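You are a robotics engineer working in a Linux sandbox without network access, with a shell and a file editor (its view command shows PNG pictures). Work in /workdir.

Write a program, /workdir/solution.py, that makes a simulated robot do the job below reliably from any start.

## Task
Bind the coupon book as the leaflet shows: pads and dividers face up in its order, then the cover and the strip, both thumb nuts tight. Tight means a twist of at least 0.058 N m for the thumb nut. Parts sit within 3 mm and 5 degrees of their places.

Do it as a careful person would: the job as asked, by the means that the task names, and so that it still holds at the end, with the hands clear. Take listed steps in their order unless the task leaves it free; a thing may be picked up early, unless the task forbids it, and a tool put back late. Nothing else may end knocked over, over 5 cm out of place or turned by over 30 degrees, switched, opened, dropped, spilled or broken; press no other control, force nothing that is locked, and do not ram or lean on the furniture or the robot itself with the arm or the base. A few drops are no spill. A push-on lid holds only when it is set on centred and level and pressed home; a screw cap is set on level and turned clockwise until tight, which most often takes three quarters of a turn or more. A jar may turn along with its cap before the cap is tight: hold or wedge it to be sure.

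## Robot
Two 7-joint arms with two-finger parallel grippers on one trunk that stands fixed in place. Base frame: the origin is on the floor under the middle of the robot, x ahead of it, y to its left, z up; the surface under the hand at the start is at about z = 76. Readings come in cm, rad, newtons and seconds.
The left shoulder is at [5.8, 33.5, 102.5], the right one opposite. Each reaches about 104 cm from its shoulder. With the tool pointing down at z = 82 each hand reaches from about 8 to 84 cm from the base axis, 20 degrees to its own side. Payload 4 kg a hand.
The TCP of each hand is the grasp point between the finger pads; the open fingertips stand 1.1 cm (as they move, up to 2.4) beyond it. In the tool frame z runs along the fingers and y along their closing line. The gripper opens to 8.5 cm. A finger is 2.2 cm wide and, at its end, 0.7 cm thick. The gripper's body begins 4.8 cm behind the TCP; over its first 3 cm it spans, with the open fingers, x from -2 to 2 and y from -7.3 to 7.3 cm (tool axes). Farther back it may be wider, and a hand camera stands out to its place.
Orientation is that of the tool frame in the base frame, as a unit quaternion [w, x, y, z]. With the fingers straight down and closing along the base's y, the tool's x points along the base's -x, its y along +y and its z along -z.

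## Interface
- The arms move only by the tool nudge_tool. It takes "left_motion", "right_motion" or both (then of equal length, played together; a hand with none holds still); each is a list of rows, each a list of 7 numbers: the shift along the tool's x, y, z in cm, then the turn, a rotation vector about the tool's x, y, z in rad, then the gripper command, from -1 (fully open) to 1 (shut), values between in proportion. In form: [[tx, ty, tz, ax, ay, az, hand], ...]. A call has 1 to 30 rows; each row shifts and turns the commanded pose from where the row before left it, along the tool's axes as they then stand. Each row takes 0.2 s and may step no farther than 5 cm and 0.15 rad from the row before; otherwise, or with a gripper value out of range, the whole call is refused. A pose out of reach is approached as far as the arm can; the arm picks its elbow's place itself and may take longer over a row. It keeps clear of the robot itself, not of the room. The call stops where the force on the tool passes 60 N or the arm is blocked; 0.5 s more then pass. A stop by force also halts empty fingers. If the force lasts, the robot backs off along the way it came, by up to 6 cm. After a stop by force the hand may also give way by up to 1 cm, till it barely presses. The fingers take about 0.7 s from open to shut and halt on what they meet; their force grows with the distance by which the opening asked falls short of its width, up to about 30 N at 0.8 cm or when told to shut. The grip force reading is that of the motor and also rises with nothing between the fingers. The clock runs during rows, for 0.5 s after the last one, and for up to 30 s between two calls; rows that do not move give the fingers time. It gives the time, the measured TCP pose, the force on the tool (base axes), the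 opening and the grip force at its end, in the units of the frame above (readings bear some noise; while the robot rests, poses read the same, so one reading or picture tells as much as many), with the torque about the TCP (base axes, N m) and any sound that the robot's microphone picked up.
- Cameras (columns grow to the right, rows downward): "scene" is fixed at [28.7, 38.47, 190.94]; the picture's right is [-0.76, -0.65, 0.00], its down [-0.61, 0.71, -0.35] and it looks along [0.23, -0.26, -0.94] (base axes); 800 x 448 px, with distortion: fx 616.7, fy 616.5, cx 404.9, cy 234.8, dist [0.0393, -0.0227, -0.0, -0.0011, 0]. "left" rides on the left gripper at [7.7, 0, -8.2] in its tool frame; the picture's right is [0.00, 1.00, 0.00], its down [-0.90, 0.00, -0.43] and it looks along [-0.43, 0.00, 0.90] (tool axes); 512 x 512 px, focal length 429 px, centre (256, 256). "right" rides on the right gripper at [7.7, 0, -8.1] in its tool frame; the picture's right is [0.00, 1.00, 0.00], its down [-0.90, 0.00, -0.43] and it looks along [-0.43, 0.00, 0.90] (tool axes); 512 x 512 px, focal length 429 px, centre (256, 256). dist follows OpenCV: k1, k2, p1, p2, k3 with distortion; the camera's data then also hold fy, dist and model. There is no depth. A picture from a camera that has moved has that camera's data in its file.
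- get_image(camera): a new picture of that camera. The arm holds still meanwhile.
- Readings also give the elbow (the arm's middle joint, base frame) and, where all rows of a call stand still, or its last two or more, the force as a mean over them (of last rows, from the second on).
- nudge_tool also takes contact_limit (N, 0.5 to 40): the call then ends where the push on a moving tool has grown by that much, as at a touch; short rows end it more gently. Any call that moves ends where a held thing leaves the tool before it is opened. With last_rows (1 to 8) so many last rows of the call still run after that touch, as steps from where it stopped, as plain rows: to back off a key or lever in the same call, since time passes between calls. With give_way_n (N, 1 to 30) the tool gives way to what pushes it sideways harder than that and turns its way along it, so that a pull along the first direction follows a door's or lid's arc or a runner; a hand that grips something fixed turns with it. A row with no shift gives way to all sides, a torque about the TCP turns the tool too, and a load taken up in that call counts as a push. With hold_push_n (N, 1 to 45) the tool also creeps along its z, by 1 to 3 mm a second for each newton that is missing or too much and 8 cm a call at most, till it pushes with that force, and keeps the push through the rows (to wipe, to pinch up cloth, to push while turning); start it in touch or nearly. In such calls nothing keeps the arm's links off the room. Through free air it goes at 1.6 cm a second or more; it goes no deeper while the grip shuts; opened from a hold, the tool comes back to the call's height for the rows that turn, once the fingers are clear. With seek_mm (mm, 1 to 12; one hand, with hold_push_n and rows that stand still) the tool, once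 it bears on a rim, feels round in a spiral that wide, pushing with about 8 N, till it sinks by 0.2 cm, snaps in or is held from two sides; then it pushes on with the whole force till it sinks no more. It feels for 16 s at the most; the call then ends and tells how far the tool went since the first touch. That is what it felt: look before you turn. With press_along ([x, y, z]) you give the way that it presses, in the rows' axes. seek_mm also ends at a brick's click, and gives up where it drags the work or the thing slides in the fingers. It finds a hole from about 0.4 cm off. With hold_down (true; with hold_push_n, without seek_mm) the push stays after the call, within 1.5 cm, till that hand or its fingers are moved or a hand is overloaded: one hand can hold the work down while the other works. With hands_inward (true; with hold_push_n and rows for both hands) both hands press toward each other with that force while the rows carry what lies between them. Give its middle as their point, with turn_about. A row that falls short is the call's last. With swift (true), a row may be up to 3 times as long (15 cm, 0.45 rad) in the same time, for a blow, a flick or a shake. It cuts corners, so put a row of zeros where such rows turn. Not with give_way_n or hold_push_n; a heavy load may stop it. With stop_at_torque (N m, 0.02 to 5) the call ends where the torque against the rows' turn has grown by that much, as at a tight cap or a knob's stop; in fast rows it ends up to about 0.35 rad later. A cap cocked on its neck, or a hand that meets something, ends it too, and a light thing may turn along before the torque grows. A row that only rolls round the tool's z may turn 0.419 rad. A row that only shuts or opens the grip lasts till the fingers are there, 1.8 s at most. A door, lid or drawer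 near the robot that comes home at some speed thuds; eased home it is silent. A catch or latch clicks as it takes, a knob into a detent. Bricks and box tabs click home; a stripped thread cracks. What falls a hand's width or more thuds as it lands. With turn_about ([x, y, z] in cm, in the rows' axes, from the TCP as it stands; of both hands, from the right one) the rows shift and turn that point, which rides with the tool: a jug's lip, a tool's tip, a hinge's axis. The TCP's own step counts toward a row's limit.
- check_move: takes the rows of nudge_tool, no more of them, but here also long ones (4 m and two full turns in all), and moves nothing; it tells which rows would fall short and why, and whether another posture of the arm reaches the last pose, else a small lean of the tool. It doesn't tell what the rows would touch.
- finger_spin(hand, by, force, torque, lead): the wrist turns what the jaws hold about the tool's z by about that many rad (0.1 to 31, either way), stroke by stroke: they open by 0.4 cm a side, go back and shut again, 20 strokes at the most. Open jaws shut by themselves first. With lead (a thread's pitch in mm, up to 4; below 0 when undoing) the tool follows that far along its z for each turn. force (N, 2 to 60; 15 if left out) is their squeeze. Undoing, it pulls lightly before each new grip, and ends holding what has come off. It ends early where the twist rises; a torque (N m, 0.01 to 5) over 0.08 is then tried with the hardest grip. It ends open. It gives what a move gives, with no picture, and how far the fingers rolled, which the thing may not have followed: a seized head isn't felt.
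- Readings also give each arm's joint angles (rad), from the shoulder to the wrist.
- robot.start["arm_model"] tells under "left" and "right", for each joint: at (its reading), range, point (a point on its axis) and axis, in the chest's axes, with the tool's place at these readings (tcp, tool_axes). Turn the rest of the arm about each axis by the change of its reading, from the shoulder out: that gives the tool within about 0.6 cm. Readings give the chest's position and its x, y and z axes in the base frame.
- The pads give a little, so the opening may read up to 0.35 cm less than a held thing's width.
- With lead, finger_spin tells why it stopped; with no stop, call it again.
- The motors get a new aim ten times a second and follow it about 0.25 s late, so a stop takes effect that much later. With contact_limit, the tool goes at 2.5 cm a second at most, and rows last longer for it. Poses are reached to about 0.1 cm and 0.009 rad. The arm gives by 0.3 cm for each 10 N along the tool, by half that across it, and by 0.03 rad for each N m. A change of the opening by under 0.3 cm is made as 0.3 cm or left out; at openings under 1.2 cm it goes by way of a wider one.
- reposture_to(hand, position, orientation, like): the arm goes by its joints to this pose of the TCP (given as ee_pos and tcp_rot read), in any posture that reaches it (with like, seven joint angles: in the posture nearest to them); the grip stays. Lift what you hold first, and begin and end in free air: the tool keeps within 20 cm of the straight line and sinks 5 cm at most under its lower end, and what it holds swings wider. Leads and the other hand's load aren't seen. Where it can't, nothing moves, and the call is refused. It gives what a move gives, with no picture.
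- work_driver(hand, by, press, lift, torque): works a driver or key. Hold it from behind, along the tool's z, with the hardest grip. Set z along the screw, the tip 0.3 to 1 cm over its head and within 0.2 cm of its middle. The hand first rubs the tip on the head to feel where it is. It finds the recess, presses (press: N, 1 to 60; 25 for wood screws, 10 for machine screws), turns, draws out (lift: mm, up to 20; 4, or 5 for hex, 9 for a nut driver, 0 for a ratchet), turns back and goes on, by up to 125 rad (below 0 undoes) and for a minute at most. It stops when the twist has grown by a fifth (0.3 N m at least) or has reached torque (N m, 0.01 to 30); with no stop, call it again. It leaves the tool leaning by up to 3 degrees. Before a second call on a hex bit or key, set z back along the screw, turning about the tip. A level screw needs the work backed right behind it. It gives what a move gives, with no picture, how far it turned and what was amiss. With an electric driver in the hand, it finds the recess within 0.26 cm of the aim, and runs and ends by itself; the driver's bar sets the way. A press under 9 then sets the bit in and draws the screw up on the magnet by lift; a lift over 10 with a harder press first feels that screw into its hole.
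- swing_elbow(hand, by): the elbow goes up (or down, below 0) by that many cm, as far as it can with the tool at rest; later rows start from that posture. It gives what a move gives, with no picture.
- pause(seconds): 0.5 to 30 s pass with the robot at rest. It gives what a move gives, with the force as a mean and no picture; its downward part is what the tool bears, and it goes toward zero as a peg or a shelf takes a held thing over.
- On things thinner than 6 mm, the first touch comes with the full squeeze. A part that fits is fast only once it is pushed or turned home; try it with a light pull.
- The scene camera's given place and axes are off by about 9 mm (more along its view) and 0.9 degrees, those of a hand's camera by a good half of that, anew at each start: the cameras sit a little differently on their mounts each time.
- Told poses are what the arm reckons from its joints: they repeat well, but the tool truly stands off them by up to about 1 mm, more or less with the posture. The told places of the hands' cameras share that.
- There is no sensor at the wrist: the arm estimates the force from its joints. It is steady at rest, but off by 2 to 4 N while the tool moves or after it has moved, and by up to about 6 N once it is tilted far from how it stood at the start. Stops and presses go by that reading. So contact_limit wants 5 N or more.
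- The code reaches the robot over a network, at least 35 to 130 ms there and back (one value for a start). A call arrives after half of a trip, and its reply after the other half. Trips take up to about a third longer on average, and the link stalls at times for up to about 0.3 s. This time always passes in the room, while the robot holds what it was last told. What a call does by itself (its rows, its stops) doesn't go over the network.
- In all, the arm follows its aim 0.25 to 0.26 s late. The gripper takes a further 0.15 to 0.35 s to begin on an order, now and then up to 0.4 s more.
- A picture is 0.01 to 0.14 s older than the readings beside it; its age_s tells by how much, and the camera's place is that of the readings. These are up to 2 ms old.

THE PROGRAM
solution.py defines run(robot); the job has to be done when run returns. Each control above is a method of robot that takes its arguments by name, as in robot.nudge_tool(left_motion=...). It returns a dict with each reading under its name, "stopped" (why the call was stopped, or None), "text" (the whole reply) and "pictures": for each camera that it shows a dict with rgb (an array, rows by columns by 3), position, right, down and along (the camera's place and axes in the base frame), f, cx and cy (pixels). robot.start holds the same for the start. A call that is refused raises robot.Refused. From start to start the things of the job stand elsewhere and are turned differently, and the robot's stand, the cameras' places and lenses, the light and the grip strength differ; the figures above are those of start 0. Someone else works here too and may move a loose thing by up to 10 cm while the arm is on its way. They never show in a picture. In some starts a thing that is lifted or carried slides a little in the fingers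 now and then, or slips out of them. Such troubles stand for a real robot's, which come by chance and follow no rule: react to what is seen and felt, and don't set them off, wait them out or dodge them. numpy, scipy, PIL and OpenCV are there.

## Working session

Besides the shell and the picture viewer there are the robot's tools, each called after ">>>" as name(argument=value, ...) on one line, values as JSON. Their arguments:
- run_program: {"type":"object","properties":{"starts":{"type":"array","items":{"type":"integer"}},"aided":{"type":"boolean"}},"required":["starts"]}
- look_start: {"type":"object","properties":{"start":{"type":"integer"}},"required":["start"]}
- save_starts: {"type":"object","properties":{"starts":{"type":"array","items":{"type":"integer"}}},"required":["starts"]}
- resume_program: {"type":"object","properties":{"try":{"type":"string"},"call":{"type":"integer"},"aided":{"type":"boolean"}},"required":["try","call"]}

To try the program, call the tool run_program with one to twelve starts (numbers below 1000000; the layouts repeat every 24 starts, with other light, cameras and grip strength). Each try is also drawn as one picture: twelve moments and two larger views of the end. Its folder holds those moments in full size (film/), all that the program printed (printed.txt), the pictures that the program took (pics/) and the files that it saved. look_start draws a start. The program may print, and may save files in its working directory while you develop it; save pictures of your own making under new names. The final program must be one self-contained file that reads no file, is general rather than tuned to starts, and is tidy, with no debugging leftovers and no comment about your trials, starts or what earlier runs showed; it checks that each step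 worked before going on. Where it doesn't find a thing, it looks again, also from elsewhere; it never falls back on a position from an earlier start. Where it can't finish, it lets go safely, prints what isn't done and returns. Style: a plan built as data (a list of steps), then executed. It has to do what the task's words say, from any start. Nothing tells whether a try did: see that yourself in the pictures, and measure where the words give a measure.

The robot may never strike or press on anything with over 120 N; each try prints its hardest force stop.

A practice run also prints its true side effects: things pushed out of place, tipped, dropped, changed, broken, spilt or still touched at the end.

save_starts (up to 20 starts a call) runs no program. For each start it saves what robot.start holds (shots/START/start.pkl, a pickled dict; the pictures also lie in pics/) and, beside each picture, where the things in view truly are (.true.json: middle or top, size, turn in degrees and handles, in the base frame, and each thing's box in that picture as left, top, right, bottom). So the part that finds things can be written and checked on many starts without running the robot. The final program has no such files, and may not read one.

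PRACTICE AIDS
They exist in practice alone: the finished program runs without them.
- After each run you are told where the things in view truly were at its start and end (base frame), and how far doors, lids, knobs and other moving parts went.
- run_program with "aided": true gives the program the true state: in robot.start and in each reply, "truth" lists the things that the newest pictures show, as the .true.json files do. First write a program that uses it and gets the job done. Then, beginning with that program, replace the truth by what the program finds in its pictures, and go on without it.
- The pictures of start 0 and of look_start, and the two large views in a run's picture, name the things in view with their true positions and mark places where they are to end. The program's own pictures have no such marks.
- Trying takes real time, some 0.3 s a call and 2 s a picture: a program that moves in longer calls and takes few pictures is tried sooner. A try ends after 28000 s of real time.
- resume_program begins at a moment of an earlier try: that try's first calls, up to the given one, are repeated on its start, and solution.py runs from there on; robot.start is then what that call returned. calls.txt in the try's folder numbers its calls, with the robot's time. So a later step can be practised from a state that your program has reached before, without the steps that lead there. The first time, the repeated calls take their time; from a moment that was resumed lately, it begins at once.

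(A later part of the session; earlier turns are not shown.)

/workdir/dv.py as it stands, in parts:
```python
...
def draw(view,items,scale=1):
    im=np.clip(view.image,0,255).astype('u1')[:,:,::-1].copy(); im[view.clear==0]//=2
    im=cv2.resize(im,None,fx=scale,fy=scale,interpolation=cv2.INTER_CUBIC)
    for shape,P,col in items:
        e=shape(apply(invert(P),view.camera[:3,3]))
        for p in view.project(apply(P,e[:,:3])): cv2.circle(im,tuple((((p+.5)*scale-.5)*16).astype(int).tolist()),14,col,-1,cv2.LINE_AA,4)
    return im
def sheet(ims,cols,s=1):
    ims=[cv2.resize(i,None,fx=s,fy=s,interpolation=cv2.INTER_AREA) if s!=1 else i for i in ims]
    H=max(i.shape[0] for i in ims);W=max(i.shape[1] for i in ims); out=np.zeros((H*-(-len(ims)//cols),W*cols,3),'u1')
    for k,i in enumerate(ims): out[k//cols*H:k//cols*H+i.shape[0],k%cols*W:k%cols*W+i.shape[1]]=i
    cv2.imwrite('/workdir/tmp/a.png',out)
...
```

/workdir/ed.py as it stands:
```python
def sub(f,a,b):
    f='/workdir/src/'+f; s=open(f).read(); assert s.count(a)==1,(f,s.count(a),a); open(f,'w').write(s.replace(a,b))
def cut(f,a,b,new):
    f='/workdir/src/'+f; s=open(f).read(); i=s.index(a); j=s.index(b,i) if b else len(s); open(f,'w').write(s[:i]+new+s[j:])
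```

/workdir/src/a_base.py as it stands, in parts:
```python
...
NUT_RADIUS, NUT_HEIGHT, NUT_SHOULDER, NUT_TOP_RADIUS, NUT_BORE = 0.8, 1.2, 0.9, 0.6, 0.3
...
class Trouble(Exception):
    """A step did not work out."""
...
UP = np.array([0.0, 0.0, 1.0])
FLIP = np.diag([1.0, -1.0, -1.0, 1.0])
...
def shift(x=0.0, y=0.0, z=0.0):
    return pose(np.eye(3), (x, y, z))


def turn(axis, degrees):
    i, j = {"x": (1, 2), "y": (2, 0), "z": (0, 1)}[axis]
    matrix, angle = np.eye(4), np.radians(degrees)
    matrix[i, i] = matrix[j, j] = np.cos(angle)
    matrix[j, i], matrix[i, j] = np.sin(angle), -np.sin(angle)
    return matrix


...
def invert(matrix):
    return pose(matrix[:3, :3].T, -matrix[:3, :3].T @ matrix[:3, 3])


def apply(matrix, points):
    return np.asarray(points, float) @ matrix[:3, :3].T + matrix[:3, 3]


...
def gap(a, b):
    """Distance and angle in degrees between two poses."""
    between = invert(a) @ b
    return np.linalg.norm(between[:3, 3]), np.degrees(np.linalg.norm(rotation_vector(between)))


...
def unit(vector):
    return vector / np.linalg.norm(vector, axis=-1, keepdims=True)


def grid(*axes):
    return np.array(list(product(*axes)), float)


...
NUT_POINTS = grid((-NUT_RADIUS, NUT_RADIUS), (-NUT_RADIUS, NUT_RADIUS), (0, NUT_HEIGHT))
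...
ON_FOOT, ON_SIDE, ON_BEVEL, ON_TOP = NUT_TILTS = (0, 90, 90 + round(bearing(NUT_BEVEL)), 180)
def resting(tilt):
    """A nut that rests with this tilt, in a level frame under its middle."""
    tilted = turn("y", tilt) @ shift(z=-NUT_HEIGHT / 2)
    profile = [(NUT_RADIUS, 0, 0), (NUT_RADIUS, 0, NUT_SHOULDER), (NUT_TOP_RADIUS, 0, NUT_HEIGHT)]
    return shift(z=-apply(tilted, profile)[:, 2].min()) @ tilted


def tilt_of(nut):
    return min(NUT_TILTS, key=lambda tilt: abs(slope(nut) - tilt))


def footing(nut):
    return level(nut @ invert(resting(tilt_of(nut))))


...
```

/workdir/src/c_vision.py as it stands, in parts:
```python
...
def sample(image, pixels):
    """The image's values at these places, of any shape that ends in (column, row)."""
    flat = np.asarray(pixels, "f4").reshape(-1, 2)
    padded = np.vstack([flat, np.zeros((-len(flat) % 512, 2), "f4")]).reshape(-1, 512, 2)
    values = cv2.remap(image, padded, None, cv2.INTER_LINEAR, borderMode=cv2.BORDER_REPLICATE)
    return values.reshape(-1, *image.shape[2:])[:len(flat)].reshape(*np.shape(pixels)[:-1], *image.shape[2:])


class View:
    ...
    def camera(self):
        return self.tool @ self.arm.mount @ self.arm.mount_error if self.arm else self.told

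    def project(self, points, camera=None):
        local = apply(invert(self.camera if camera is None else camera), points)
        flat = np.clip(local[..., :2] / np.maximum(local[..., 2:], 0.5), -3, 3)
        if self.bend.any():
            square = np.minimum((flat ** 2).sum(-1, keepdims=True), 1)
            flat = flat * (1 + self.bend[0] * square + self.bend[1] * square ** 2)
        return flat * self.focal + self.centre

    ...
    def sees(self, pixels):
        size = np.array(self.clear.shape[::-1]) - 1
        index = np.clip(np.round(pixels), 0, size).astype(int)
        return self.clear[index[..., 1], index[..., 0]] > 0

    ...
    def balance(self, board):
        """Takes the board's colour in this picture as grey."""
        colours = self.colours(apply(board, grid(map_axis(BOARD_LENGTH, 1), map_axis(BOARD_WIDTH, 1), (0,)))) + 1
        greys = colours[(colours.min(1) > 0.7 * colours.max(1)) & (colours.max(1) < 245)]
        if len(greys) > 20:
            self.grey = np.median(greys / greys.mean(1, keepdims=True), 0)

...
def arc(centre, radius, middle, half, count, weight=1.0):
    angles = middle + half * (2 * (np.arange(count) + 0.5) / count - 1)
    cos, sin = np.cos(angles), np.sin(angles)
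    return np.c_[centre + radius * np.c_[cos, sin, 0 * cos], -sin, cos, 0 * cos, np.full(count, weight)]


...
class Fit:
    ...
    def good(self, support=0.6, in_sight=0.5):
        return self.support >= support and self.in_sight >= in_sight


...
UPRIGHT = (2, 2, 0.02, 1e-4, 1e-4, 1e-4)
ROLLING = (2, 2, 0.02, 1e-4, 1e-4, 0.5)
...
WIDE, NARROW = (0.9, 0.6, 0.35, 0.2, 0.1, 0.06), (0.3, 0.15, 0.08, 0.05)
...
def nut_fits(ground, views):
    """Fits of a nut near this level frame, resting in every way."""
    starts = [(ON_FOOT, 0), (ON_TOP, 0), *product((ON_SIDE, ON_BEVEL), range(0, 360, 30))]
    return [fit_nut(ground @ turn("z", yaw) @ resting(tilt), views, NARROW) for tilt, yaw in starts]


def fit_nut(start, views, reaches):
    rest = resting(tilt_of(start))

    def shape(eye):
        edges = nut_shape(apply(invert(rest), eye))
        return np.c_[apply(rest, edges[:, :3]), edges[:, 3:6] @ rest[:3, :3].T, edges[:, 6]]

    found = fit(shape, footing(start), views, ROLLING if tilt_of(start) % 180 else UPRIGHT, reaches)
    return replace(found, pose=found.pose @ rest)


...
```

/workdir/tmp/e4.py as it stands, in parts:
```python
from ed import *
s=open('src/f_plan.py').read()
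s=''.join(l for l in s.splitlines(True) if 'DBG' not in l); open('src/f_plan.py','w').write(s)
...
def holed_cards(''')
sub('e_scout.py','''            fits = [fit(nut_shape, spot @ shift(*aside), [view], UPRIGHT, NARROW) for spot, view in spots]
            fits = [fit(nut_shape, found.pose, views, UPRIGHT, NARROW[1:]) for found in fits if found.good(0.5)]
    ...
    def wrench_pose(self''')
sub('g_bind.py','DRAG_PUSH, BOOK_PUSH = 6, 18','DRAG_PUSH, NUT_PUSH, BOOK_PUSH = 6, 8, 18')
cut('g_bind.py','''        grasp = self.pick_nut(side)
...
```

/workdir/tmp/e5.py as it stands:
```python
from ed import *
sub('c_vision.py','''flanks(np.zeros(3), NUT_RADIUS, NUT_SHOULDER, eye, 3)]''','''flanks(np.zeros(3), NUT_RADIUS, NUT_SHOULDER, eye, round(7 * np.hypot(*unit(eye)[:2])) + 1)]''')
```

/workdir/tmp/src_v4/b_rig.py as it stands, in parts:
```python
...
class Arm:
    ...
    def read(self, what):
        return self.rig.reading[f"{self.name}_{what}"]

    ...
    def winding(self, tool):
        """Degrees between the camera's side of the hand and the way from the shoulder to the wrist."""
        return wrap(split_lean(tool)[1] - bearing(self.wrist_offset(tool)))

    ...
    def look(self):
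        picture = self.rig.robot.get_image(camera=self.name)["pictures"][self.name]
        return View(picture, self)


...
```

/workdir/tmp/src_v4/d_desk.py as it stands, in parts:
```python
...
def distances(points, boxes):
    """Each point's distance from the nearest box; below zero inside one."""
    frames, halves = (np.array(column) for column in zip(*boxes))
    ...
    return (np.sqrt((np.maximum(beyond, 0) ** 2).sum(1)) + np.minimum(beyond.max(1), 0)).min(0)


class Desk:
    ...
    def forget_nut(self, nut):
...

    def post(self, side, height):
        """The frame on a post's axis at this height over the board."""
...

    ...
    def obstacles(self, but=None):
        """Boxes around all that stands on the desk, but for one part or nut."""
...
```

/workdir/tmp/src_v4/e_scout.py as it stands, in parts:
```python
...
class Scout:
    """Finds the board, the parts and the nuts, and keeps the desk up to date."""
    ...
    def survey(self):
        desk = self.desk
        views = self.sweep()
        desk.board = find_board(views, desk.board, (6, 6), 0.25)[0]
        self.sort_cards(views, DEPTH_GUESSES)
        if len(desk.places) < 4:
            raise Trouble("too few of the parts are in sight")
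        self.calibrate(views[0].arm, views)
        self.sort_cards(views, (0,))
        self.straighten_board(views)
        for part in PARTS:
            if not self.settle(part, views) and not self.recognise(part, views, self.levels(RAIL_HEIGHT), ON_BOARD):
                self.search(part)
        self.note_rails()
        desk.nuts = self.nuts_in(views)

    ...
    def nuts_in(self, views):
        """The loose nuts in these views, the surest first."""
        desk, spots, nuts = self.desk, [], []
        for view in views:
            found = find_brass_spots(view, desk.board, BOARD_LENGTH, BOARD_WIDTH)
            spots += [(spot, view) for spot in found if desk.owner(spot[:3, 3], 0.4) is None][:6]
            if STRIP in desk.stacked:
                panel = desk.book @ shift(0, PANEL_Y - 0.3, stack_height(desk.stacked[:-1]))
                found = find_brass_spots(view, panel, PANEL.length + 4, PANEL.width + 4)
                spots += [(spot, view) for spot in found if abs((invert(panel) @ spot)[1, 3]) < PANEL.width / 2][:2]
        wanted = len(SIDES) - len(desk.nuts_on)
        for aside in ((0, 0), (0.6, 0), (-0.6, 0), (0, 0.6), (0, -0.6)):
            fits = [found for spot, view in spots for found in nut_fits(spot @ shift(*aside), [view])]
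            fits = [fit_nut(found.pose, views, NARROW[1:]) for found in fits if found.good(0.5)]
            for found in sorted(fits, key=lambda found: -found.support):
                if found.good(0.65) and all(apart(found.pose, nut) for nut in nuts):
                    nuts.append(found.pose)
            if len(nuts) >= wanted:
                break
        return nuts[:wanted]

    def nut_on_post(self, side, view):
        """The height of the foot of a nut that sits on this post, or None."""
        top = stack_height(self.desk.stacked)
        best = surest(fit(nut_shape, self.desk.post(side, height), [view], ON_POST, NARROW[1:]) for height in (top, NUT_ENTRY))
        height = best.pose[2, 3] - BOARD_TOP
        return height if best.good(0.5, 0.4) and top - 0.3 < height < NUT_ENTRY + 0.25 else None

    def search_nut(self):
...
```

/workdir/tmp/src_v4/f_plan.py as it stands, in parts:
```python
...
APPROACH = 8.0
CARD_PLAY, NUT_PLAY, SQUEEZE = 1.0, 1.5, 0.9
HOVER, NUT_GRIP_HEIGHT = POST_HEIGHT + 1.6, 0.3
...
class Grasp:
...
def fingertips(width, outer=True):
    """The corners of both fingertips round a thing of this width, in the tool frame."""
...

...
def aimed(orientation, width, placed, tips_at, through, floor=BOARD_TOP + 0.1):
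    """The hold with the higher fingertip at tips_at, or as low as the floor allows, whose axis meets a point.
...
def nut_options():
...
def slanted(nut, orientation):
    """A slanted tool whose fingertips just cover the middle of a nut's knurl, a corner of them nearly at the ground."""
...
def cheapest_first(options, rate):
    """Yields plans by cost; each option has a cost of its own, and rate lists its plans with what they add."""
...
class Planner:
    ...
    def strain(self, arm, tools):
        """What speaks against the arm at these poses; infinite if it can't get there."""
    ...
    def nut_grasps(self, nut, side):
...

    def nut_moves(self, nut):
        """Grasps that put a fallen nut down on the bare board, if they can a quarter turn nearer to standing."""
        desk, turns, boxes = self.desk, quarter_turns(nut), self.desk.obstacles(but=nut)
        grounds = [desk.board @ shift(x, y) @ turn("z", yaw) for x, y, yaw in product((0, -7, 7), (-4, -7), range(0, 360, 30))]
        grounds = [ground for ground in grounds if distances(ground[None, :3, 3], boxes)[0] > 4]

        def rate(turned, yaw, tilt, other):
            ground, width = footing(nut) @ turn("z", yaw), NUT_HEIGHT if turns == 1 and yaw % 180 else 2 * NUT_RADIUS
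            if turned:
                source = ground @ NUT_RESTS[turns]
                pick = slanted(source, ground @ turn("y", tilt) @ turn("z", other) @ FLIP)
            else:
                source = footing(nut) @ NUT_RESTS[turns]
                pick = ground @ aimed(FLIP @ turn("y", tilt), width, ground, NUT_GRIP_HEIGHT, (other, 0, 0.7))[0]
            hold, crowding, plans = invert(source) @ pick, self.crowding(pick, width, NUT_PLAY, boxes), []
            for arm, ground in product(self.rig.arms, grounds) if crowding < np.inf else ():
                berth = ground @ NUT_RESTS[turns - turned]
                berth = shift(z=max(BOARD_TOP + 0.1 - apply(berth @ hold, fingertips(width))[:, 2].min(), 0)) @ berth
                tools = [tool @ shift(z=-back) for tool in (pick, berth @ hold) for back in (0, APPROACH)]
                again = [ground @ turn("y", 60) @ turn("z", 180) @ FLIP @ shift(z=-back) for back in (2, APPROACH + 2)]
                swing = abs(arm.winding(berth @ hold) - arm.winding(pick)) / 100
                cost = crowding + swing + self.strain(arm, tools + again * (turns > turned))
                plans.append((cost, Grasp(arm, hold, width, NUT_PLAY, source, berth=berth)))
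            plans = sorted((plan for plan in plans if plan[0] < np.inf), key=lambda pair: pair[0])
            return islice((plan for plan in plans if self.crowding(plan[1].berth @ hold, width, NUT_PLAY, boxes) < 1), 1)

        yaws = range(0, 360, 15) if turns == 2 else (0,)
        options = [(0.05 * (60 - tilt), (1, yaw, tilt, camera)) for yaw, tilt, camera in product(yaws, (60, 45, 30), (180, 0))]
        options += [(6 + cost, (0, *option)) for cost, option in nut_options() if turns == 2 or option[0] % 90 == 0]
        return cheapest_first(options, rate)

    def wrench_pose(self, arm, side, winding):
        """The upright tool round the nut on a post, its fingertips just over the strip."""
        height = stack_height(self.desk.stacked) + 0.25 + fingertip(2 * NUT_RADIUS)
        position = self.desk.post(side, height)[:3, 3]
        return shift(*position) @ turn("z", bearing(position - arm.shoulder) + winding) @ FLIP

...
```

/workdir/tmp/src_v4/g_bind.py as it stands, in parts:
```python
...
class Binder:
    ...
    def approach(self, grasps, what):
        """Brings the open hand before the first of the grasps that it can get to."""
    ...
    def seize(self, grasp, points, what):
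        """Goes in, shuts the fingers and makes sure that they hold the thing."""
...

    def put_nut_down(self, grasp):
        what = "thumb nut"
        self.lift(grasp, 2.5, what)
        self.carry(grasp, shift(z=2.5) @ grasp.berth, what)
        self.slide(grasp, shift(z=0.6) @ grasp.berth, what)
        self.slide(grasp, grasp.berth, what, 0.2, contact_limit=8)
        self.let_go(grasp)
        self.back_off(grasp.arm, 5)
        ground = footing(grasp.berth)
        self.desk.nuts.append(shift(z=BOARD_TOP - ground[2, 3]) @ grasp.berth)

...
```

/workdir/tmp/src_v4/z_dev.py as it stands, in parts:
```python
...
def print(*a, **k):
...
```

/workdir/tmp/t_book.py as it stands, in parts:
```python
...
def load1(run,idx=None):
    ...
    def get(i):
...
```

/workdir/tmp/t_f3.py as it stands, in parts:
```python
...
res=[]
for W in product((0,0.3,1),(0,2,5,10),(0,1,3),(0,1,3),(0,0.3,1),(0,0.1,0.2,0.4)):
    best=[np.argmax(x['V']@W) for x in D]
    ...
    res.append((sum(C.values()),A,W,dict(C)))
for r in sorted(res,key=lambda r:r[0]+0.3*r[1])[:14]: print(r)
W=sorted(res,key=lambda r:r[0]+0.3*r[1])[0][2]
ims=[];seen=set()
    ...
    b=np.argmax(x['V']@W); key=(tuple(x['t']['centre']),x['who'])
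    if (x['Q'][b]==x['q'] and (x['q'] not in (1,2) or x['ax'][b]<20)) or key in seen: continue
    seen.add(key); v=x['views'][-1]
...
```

View /workdir/tmp/a.png

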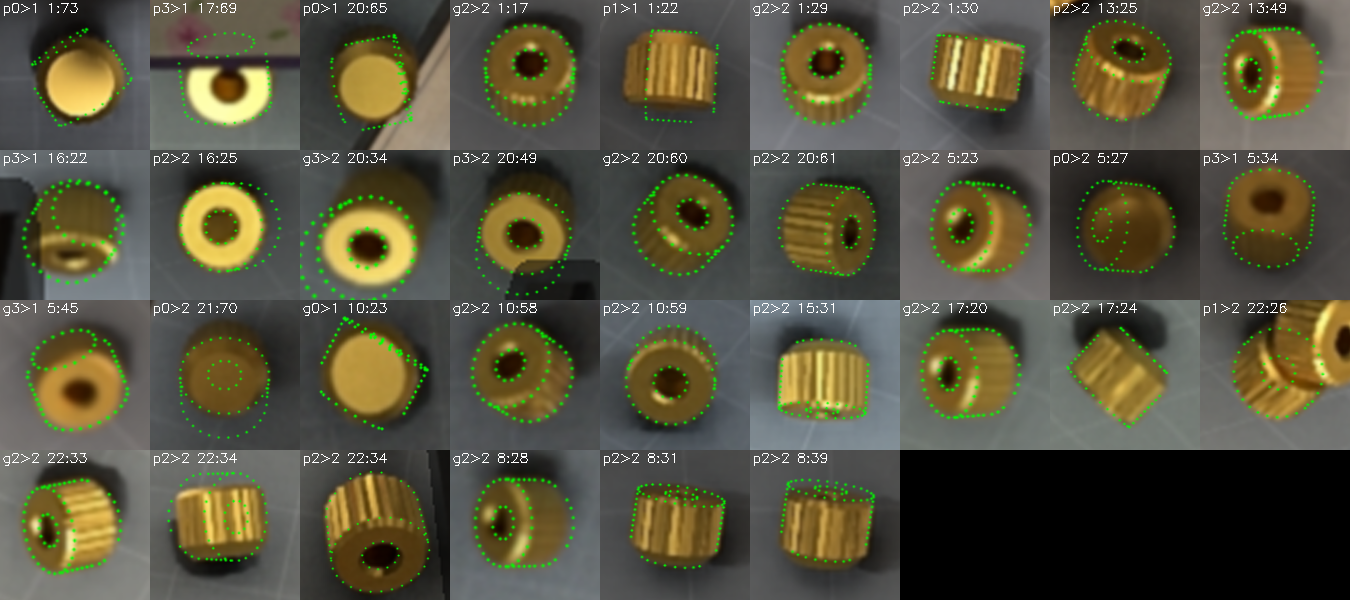

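```bash
cd /workdir; PYTHONPATH=. python - <<'E'
from ed import *
cut('c_vision.py','    starts = [(ON_FOOT, 0)','def fit_nut','''    starts = [turn("z", yaw) @ resting(tilt) for tilt, yaw in product((ON_SIDE, ON_BEVEL), range(0, 360, 30))]
    starts += [shift(x, y) @ resting(tilt) for tilt, x, y in product((ON_FOOT, ON_TOP), (0, 0.2, -0.2), (0, 0.2, -0.2))]
    return [fit_nut(ground @ start, views, NARROW) for start in starts]


''')
E
export OMP_NUM_THREADS=1; (python tmp/t_ds.py 0 & python tmp/t_ds.py 1; wait); python tmp/t_feat.py | tail -1;  python tmp/t_f2.py
PYTHONPATH=. python - <<'E'
from ed import *
sub('../tmp/t_f3.py',"for r in sorted(res,key=lambda r:r[0]+0.3*r[1])[:14]: print(r)\nW=sorted(res,key=lambda r:r[0]+0.3*r[1])[0][2]","""res.sort(key=lambda r:r[0])
for r in res[:4]: print(r)
for k in range(1,6): print([r for r in res if r[2][0]==1 and not any(r[2][j] for j in range(1,5) if j!=k)][0])
W=[r for r in res if r[2][0]==1 and not any(r[2][1:5])][0][2]""")
sub('../tmp/t_f3.py',"(x['Q'][b]==x['q'] and (x['q'] not in (1,2) or x['ax'][b]<20))","x['Q'][b]==x['q']")
sub('../tmp/t_f3.py',"(0,0.1,0.2,0.4)","(0,0.05,0.1,0.2)")
E
python tmp/t_f3.py | cut -c1-170
```

```text
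178
194
Counter({('pick_nut', 0): 78, ('pick_nut', 2): 64, ('glances', 2): 52, ('pick_nut', 1): 42, ('pick_nut', 3): 36, ('glances', 0): 35, ('glances', 3): 34, ('glances', 1): 31})
(7, np.int64(41), (1, 5, 3, 1, 1, 0.05), {('p', 3): 3, ('g', 2): 1, ('p', 2): 2, ('p', 1): 1})
(8, np.int64(40), (0.3, 2, 1, 1, 0, 0), {('p', 3): 4, ('g', 2): 1, ('p', 1): 2, ('p', 2): 1})
(8, np.int64(40), (0.3, 2, 1, 3, 0.3, 0), {('p', 3): 2, ('p', 1): 3, ('p', 2): 2, ('g', 2): 1})
(8, np.int64(40), (1, 2, 1, 3, 0.3, 0), {('p', 3): 2, ('p', 1): 3, ('p', 2): 2, ('g', 2): 1})
(14, np.int64(41), (1, 2, 0, 0, 0, 0.05), {('p', 0): 1, ('p', 3): 4, ('g', 2): 2, ('p', 2): 4, ('g', 0): 2, ('p', 1): 1})
(23, np.int64(39), (1, 0, 1, 0, 0, 0), {('p', 0): 1, ('g', 2): 4, ('p', 2): 10, ('p', 1): 5, ('p', 3): 1, ('g', 0): 2})
(24, np.int64(41), (1, 0, 0, 1, 0, 0), {('p', 0): 1, ('p', 3): 4, ('p', 1): 6, ('p', 2): 11, ('g', 0): 1, ('g', 2): 1})
(15, np.int64(40), (1, 0, 0, 0, 0.3, 0), {('p', 0): 1, ('g', 2): 4, ('p', 2): 6, ('p', 3): 1, ('g', 0): 2, ('p', 1): 1})
(26, np.int64(43), (1, 0, 0, 0, 0, 0), {('p', 0): 1, ('p', 3): 6, ('p', 2): 11, ('p', 1): 4, ('g', 0): 2, ('g', 2): 2})
```

View /workdir/tmp/a.png

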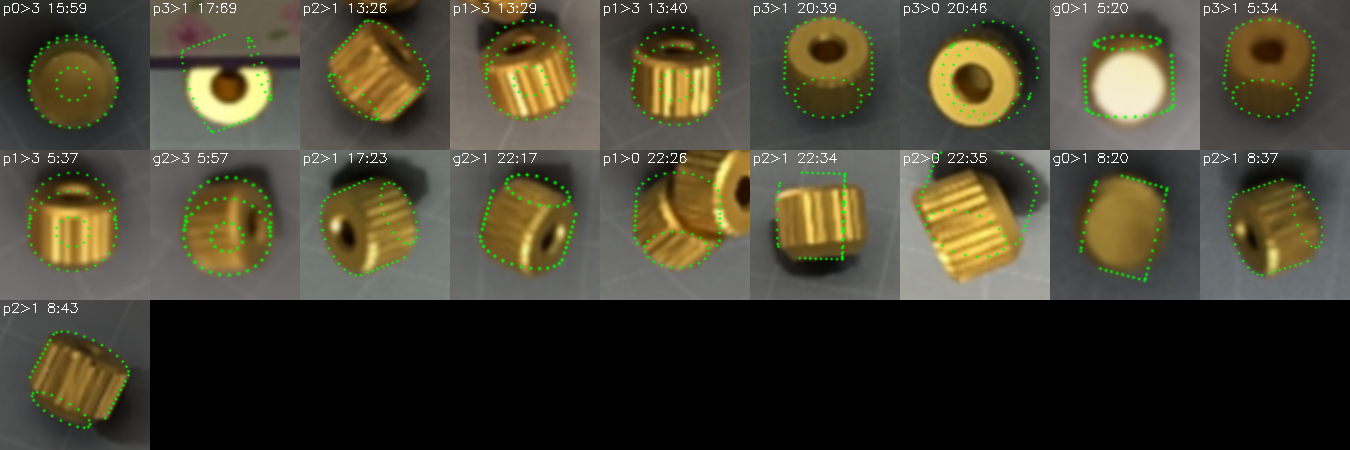

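```bash
cd /workdir; cat >> src/c_vision.py <<'E'
E
PYTHONPATH=. python - <<'E'
from ed import *
sub('c_vision.py','def fit_nut(start, views, reaches):','''def nut_merit(found, views):
    """A fit's support, less if the nut's end or a ridge of its knurl is uneven there, more if only the foot has a bore."""
    def shades(radii, heights, count):
        points = [arc(z * UP, radius, 0, np.pi, count)[:, :3] for radius, z in product(radii, heights)]
        return np.log(sample(view.image, view.project(apply(found.pose, points)))[..., :2].mean(-1) + 10)

    patches, bores = [], []
    for view in views:
        eye = unit(apply(invert(found.pose), view.camera[:3, 3]))
        knurl = shades([NUT_RADIUS], np.linspace(0.17, 0.78, 6), 40)
        areas = 0.11 * np.maximum(arc(np.zeros(3), 1, 0, np.pi, 40)[:, :3] @ eye - 0.15, 0)
        patches += zip(np.abs(knurl - knurl.mean(0)).mean(0), areas)
        z, radii = (NUT_HEIGHT, (0.15, 0.35, 0.48)) if eye[2] > 0 else (0, (0.45, 0.6))
        end, share = shades(radii, [z], 14), max(abs(eye[2]) - 0.15, 0)
        patches.append((np.abs(end - end.mean()).mean(), 1.2 * share))
        bores.append(-np.sign(eye[2]) * share * (min(np.abs(shades((0.1, 0.2), [z], 7) - end.mean()).mean(), 0.2) - 0.08))
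    unevenness, areas = np.transpose(patches)
    return found.support - 4 * np.average(unevenness, weights=areas) + 2 * np.mean(bores) - 0.05 * (tilt_of(found.pose) % 180 > 0)


def fit_nut(start, views, reaches):''')
E
cat > tmp/t_f6.py <<'E'
exec(open('/workdir/tmp/t_f3.py').read().split('res=[]')[0])
for W in [(1,a,b,0,c,d) for a in (3,5,8) for b in (1,2,4) for c in (0,0.5) for d in (0.05,)]:
    best=[np.argmax(x['V']@W) for x in D]
    C=collections.Counter(x['who'][0] for x,b in zip(D,best) if x['Q'][b]!=x['q']); print(W[1:],C['g'],C['p'],end=' | ')
bad=[]
for x in D:
    m=np.array([nut_merit(Fit(P,s,1),x['views']) for P,s in x['fits']]); b=m.argmax(); x['m']=m[b]; x['s']=x['fits'][b][1]
    if x['Q'][b]!=x['q']: bad.append((x['who'][0],x['q'],int(x['Q'][b]),round(m[b]-m[x['Q']==x['q']].max(),2)))
print(); print(len(bad),[(a,b,c,float(d)) for a,b,c,d in bad])
for w in 'gp':
    for q in range(4): print(w,q,np.percentile([x['s'] for x in D if x['who'][0]==w and x['q']==q],[0,5,20,50]),np.percentile([x['m'] for x in D if x['who'][0]==w and x['q']==q],[0,5,20,50]))
E
python tmp/t_f6.py
```

```text
(3, 1, 0, 0, 0.05) 2 13 | (3, 1, 0, 0.5, 0.05) 1 9 | (3, 2, 0, 0, 0.05) 2 14 | (3, 2, 0, 0.5, 0.05) 1 8 | (3, 4, 0, 0, 0.05) 2 15 | (3, 4, 0, 0.5, 0.05) 3 8 | (5, 1, 0, 0, 0.05) 2 14 | (5, 1, 0, 0.5, 0.05) 1 13 | (5, 2, 0, 0, 0.05) 1 13 | (5, 2, 0, 0.5, 0.05) 1 11 | (5, 4, 0, 0, 0.05) 1 12 | (5, 4, 0, 0.5, 0.05) 1 9 | (8, 1, 0, 0, 0.05) 2 16 | (8, 1, 0, 0.5, 0.05) 1 15 | (8, 2, 0, 0, 0.05) 1 15 | (8, 2, 0, 0.5, 0.05) 1 14 | (8, 4, 0, 0, 0.05) 1 14 | (8, 4, 0, 0.5, 0.05) 1 13 | 
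13 [('p', 0, 1, 0.13), ('p', 3, 1, 0.37), ('p', 3, 1, 0.17), ('p', 3, 1, 0.31), ('g', 2, 3, 0.28), ('p', 2, 3, 0.03), ('p', 2, 0, 0.15), ('p', 1, 0, 0.01), ('p', 2, 1, 0.21), ('p', 0, 1, 0.01), ('p', 0, 1, 0.01), ('p', 1, 0, 0.03), ('p', 2, 1, 0.06)]
g 0 [0.67 0.75 0.88 0.92] [0.58 0.76 0.88 0.92]
g 1 [0.76 0.85 0.88 0.91] [0.6  0.63 0.69 0.73]
g 2 [0.65 0.76 0.86 0.93] [0.32 0.51 0.61 0.71]
g 3 [0.69 0.75 0.82 0.91] [0.51 0.68 0.82 0.93]
p 0 [0.64 0.75 0.88 0.92] [0.28 0.48 0.8  0.88]
p 1 [0.72 0.74 0.85 0.93] [0.26 0.33 0.61 0.82]
p 2 [0.58 0.7  0.78 0.89] [0.21 0.39 0.56 0.68]
p 3 [0.35 0.41 0.68 0.91] [-0.37 -0.33  0.64  0.89]
```

```bash
cd /workdir; PYTHONPATH=. python - <<'E'
from ed import *
sub('c_vision.py','''    patches, bores = [], []
    for view in views:
''','''    patches, bores = [(0, 1e-6)], []
    for view in (view for view in views if view.sees(view.project(footing(found.pose)[:3, 3] + NUT_RADIUS * UP))):
''')
sub('c_vision.py','''    return found.support - 4 * np.average(unevenness, weights=areas) + 2 * np.mean(bores) - 0.05 * (tilt_of(found.pose) % 180 > 0)''',
'''    return (found.support - 4 * np.average(unevenness, weights=areas) + 2 * np.mean(bores or 0)
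            - 0.05 * (tilt_of(found.pose) in (ON_SIDE, ON_BEVEL)))''')
sub('c_vision.py','ROLLING if tilt_of(start) % 180 else UPRIGHT','UPRIGHT if tilt_of(start) in (ON_FOOT, ON_TOP) else ROLLING')
sub('e_scout.py','''            fits = [found for spot, view in spots for found in nut_fits(spot @ shift(*aside), [view])]
            fits = [fit_nut(found.pose, views, NARROW[1:]) for found in fits if found.good(0.5)]
            for found in sorted(fits, key=lambda found: -found.support):
''','''            fits = [found for spot, view in spots for found in nut_fits(spot @ shift(*aside), [view])]
            fits = [fit_nut(found.pose, views, NARROW[1:]) for found in fits if found.good(0.55)]
            for found in sorted(fits, key=lambda found: -nut_merit(found, views)):
''')
sub('e_scout.py','''    def nut_on_post(self''','''    def nut_again(self, last, view):
        """The pose of a nut that was last seen about here, or None."""
        fits = [found for found in nut_fits(footing(last), [view]) if found.good(0.6)]
        best = max(fits, key=lambda found: nut_merit(found, [view]) + 0.25 * (gap(found.pose, last)[1] < 25), default=None)
        return best and best.pose

    def nut_on_post(self''')
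cut('g_bind.py','''        desk = self.desk
        for _ in range(3):
            if not desk.nuts:''','    def put_nut_down','''        desk, searched = self.desk, False
        for _ in range(4):
            if not desk.nuts:
                self.scout.search_nut()
            last = min(desk.nuts, key=lambda nut: gap(nut, desk.post(side, 0))[0] + 2 * tilt_of(nut))
            grasps = self.planner.nut_grasps(last, side) if tilt_of(last) == ON_FOOT else self.planner.nut_moves(last)
            try:
                grasp = self.approach(grasps, "thumb nut")
            finally:
                desk.forget_nut(last)
            placed = self.scout.nut_again(last, self.pilot.look(grasp.arm))
            if placed is None and not searched:
                self.scout.search_nut()
                searched = True
            elif placed is not None and (gap(placed, last)[0] > 0.4 or gap(placed, last)[1] > 15):
                desk.nuts.append(placed)
            else:
                grasp.source = grasp.source if placed is None else placed @ invert(last) @ grasp.source
                self.seize(grasp, NUT_POINTS, "thumb nut")
                return grasp
        raise Trouble("the thumb nut won't stay put")

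''')
cut('f_plan.py','    def nut_moves(self, nut):','    def wrench_pose','''    def nut_moves(self, nut):
        """Grasps that put a fallen nut down on the bare board, if they can nearer to standing."""
        desk, now, boxes = self.desk, tilt_of(nut), self.desk.obstacles(but=nut)
        grounds = [desk.board @ shift(x, y) @ turn("z", yaw) for x, y, yaw in product((0, -7, 7), (-4, -7), range(0, 360, 30))]
        grounds = [ground for ground in grounds if distances(ground[None, :3, 3], boxes)[0] > 4]

        def rate(then, yaw, tilt, other):
            ground, width = footing(nut) @ turn("z", yaw), NUT_HEIGHT if now == ON_SIDE and yaw % 180 else 2 * NUT_RADIUS
            if now - then == 90:
                source = ground @ resting(now)
                pick = slanted(source, ground @ turn("y", tilt) @ turn("z", other) @ FLIP)
            else:
                source = footing(nut) @ resting(now)
                pick = ground @ aimed(FLIP @ turn("y", tilt), width, ground, NUT_GRIP_HEIGHT, (other, 0, 0.7))[0]
            hold, crowding, plans = invert(source) @ pick, self.crowding(pick, width, NUT_PLAY, boxes), []
            drop = max(0.1 - apply(resting(then) @ hold, fingertips(width))[:, 2].min(), 0)
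            for arm, ground in product(self.rig.arms, grounds) if crowding < np.inf else ():
                berth = ground @ shift(z=drop) @ resting(then)
                tools = [tool @ shift(z=-back) for tool in (pick, berth @ hold) for back in (0, APPROACH)]
                again = [ground @ turn("y", 60) @ turn("z", 180) @ FLIP @ shift(z=-back) for back in (2, APPROACH + 2)]
                swing = abs(arm.winding(berth @ hold) - arm.winding(pick)) / 100
                cost = crowding + swing + 5 * drop + self.strain(arm, tools + again * (then != ON_FOOT))
                plans.append((cost, Grasp(arm, hold, width, NUT_PLAY, source, berth=berth)))
            plans = sorted((plan for plan in plans if plan[0] < np.inf), key=lambda pair: pair[0])
            return islice((plan for plan in plans if self.crowding(plan[1].berth @ hold, width, NUT_PLAY, boxes) < 1), 1)

        turned, then, yaw_step = {ON_SIDE: ((0,), ON_SIDE, 90), ON_BEVEL: ((), ON_SIDE, 180), ON_TOP: (range(0, 360, 15), ON_TOP, 10)}[now]
        options = [(0.05 * (60 - tilt), (now - 90, yaw, tilt, camera)) for yaw, tilt, camera in product(turned, (60, 45, 30), (180, 0))]
        options += [(6 + cost, (then, *option)) for cost, option in nut_options() if option[0] % yaw_step == 0]
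        return cheapest_first(options, rate)

''')
E
grep -n "quarter_turns\|NUT_RESTS" src/*.py
cat > tmp/t_n3.py <<'E'
__name__='x'; exec(open('/workdir/tmp/t_book.py').read())
import glob,os
for run in sorted(glob.glob('runs/02[89]_start*'))[int(sys.argv[1])::2]:
    run=os.path.basename(run); d,rig,get=load1(run); L=d['log']
    # survey
    k=next(i for i,l in enumerate(L) if l['tag'].startswith('calibrating')); _,desk,S=get(k); idx=[i for i in range(k) if L[i]['tag'].endswith(':sweep')]; views=[get(i)[0] for i in idx]
    for a,e in zip(rig.arms,S['errors']): a.mount_error=e
    for v in views: v.balance(desk.board)
    t0=time.time(); nuts=Scout(rig,desk,None).nuts_in(views); T={tuple(t['centre'][:2]) for v in views for t in v.truth if 'nut' in t['name']}
    print(run,[(tilt_of(n),round(float(min(np.linalg.norm(footing(n)[:2,3]-t) for t in T)),2)) for n in nuts],'%.0fs'%(time.time()-t0),end=' ')
    n=bad=0; seen=set(); i=k
    while i<len(L)-1:
        if L[i]['tag'].endswith('glances') and 'nut' in L[i]['tag'] and L[i+1]['tag'].endswith('glances'):
            v0,desk,S=get(i); v1=get(i+1)[0]; i+=1
            T=[t for t in v1.truth if 'nut' in t['name'] and t['centre'][2]<81.6]; key=str(T)
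            if key not in seen and T:
                seen.add(key)
                for nut in Scout(rig,desk,None).nuts_in([v0,v1]):
                    t=min(T+[t for t in v0.truth if 'nut' in t['name']],key=lambda t:np.linalg.norm(footing(nut)[:2,3]-t['centre'][:2])); e=np.linalg.norm(footing(nut)[:2,3]-t['centre'][:2]); n+=1
                    if e>0.3 or abs(t['tilt']-tilt_of(nut))>10: print('BAD',i,t['tilt'],tilt_of(nut),'%.1f'%e,end=' ')
        i+=1
    print('n',n,flush=True)
E
export OMP_NUM_THREADS=1; time (python tmp/t_n3.py 0 > /tmp/o0 2>&1 & python tmp/t_n3.py 1 > /tmp/o1 2>&1; wait); cat /tmp/o0 /tmp/o1
```

```text
Still running in the background as job /tmp/bash_jobs.1000/1df17e7bfc5d (pid 8352).
```

```bash
cat /tmp/o0 /tmp/o1; cd /workdir; grep -h -B1 -A3 "REFUSED" runs/029_start1/dev.txt | head -20 | cut -c1-330
```

```text
028_start1 [(0, 0.08), (0, 0.06)] 24s n 0
028_start15 [(0, 0.12), (0, 0.09)] 25s n 0
028_start17 [(0, 0.06), (90, 10.39)] 22s BAD 64 180 124 20.4 n 2
028_start20 [(0, 0.09), (0, 0.04)] 26s n 0
028_start22 [(0, 0.0), (0, 0.06)] 25s n 0
028_start3 [(0, 0.23), (0, 0.14)] 25s n 0
029_start1 [(0, 0.06), (0, 0.07)] 23s n 6
029_start13 [(0, 0.01), (0, 0.01)] 26s n 12
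029_start16 [(0, 0.03), (0, 0.01)] 27s n 10
029_start20 [(0, 0.03), (0, 0.08)] 26s BAD 17 0 124 15.2 n 12
029_start5 [(0, 0.11), (0, 0.12)] 25s BAD 57 112 90 0.2 n 18
028_start12 [(0, 0.03), (0, 0.12)] 23s n 0
028_start16 [(0, 0.03), (0, 0.04)] 25s n 0
028_start19 [(0, 0.08), (0, 0.12)] 26s n 1
028_start21 [(0, 0.08), (0, 0.06)] 22s n 2
028_start23 [(0, 0.04), (0, 0.12)] 23s n 1
028_start8 [(0, 0.11), (0, 0.07)] 21s n 0
029_start10 [(0, 0.05), (0, 0.07)] 25s n 14
029_start15 [(0, 0.12), (0, 0.11)] 26s n 8
029_start17 [(0, 0.06), (90, 19.27)] 21s BAD 17 0 124 19.0 n 11
029_start22 [(0, 0.03), (0, 0.04)] 28s BAD 17 0 90 0.3 n 12
   cannot follow left [ 25.83  53.49 109.48] -> [53.95  5.46 99.02] wind 45 97 spare 11.9 [ 0.4  0.7  2.2  1.8  2.6 -1.8 -2.9]
   REFUSED reposture_to it found no way there; nothing moved
   call reposture_to left 0 [ 25.79  53.42 109.46] F [0.1, -1.1, -0.3] w 3.07 0.1 q [ 0.4  0.7  2.2  1.8  2.6 -1.8 -2.9] t 308.0 None []
   cannot follow left [ 25.79  53.42 109.46] -> [51.52  6.69 98.78] wind 45 100 spare 17.5 [ 0.4  0.7  2.2  1.8  2.6 -1.8 -2.9]
   REFUSED reposture_to it found no way there; nothing moved
   call reposture_to left 0 [ 25.91  53.58 109.46] F [-0.7, -1.5, -1.1] w 3.07 0.1 q [ 0.4  0.7  2.2  1.8  2.6 -1.8 -2.9] t 310.5 None []
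   cannot follow left [ 25.91  53.58 109.46] -> [56.73  4.05 98.88] wind 45 93 spare 5.7 [ 0.4  0.7  2.2  1.8  2.6 -1.8 -2.9]
   REFUSED reposture_to it found no way there; nothing moved
   call reposture_to left 0 [ 25.81  53.48 109.49] F [0.3, -1.6, -1.6] w 3.07 0.0 q [ 0.4  0.7  2.2  1.8  2.6 -1.8 -2.9] t 312.9 None []
While nut games: the left hand can't get a view of the place.
   cannot follow left [ 25.81  53.48 109.49] -> [53.95  5.46 99.02] wind 45 97 spare 11.9 [ 0.4  0.7  2.2  1.8  2.6 -1.8 -2.9]
   REFUSED reposture_to it found no way there; nothing moved
   call reposture_to left 0 [ 25.8   53.47 109.49] F [0.2, -1.4, -1.7] w 3.07 0.0 q [ 0.4  0.7  2.2  1.8  2.6 -1.8 -2.9] t 315.4 None []
   cannot follow left [ 25.8   53.47 109.49] -> [51.52  6.69 98.78] wind 45 100 spare 17.5 [ 0.4  0.7  2.2  1.8  2.6 -1.8 -2.9]
   REFUSED reposture_to it found no way there; nothing moved
   call reposture_to left 0 [ 25.88  53.49 109.51] F [-0.6, -1.5, -1.6] w 3.07 0.2 q [ 0.4  0.7  2.2  1.8  2.6 -1.8 -2.9] t 317.8 None []
   cannot follow left [ 25.88  53.49 109.51] -> [56.73  4.05 98.88] wind 45 93 spare 5.7 [ 0.4  0.7  2.2  1.8  2.6 -1.8 -2.9]
   REFUSED reposture_to it found no way there; nothing moved
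   call reposture_to left 0 [ 25.88  53.49 109.51] F [-0.6, -1.4, -1.6] w 3.07 0.0 q [ 0.4  0.7  2.2  1.8  2.6 -1.8 -2.9] t 320.2 None []
While nut games: the left hand can't get a view of the place.
```

```bash
cd /workdir; cat > tmp/t_n4.py <<'E'
__name__='x'; exec(open('/workdir/tmp/t_book.py').read())
ims=[]
for run,idx in (('028_start17',None),('029_start17',None),('028_start17',(63,64)),('029_start20',(16,17)),('029_start17',(16,17)),('029_start22',(16,17))):
    d,rig,get=load1(run); L=d['log']
    if idx is None:
        k=next(i for i,l in enumerate(L) if l['tag'].startswith('calibrating')); _,desk,S=get(k); views=[get(i)[0] for i in range(k) if L[i]['tag'].endswith(':sweep')]
        for a,e in zip(rig.arms,S['errors']): a.mount_error=e
        for v in views: v.balance(desk.board)
    else: views=[get(i)[0] for i in idx]; desk=get(idx[0])[1]
    desk.nuts_on={}
    nuts=Scout(rig,desk,None).nuts_in(views); T={tuple(t['centre'][:2]) for v in views for t in v.truth if 'nut' in t['name']}
    for n in nuts+[shift(*t,76.6) for t in T if idx is None]:
        f=fit_nut(n,views,NARROW[1:]); v=min(views,key=lambda v:np.linalg.norm(v.project(n[:3,3])-256)); c=v.project(n[:3,3])*3
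        tint=v.tint(apply(f.pose,grid((-.3,0,.3),(-.3,0,.3),(0.6,))))
        print(run,idx,tilt_of(n),'%.2f %.2f %.2f'%(f.support,f.in_sight,nut_merit(f,views)),apply(invert(desk.board),n[:3,3]),tint)
        ims.append(cv2.getRectSubPix(draw(v,[(nut_shape,f.pose,(0,255,0))],3),(200,200),tuple(c.tolist())))
sheet(ims,8)
E
python tmp/t_n4.py
```

```text
028_start17 None 0 0.74 1.00 0.76 [-2.06 -2.07  0.02] [1.   0.96 0.68]
028_start17 None 90 0.71 0.94 0.59 [36.88 -2.26  0.78] [1.   0.96 0.91]
028_start17 None 0 0.71 1.00 0.73 [-2.1  -2.12  0.02] [1.   0.96 0.68]
028_start17 None 0 0.73 1.00 0.74 [ 30.3  -10.9    0.01] [1.   0.94 0.73]
029_start17 None 0 0.82 1.00 0.89 [-2.09 -2.01  0.01] [1.   0.96 0.72]
029_start17 None 90 0.72 0.91 0.52 [-20.42   3.26   0.8 ] [1.   0.8  0.59]
029_start17 None 0 0.81 1.00 0.88 [-2.11 -2.06 -0.03] [1.   0.96 0.72]
029_start17 None 0 0.69 1.00 0.71 [ 30.29 -10.9   -0.02] [1.   0.94 0.71]
028_start17 (63, 64) 180 0.84 1.00 0.64 [-3.46  0.86  1.19] [1.   0.79 0.34]
028_start17 (63, 64) 124 0.73 0.94 -0.50 [-20.95 -10.6    1.17] [1.   0.82 0.59]
029_start20 (16, 17) 90 0.90 1.00 0.70 [ 6.42 -1.94  0.82] [1.   0.87 0.42]
029_start20 (16, 17) 124 0.65 0.94 0.46 [ 19.05 -13.69   1.17] [1.   0.79 0.6 ]
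029_start17 (16, 17) 0 0.88 1.00 0.92 [-4.7  -6.35 -0.02] [1.   0.92 0.56]
029_start17 (16, 17) 124 0.65 0.99 -0.83 [-20.96   4.05   1.17] [1.   0.79 0.55]
029_start22 (16, 17) 124 0.96 1.00 0.71 [ 4.22 -4.38  1.18] [1.   0.76 0.3 ]
029_start22 (16, 17) 90 0.71 1.00 0.33 [  7.81 -11.72   0.78] [1.   0.8  0.37]
```

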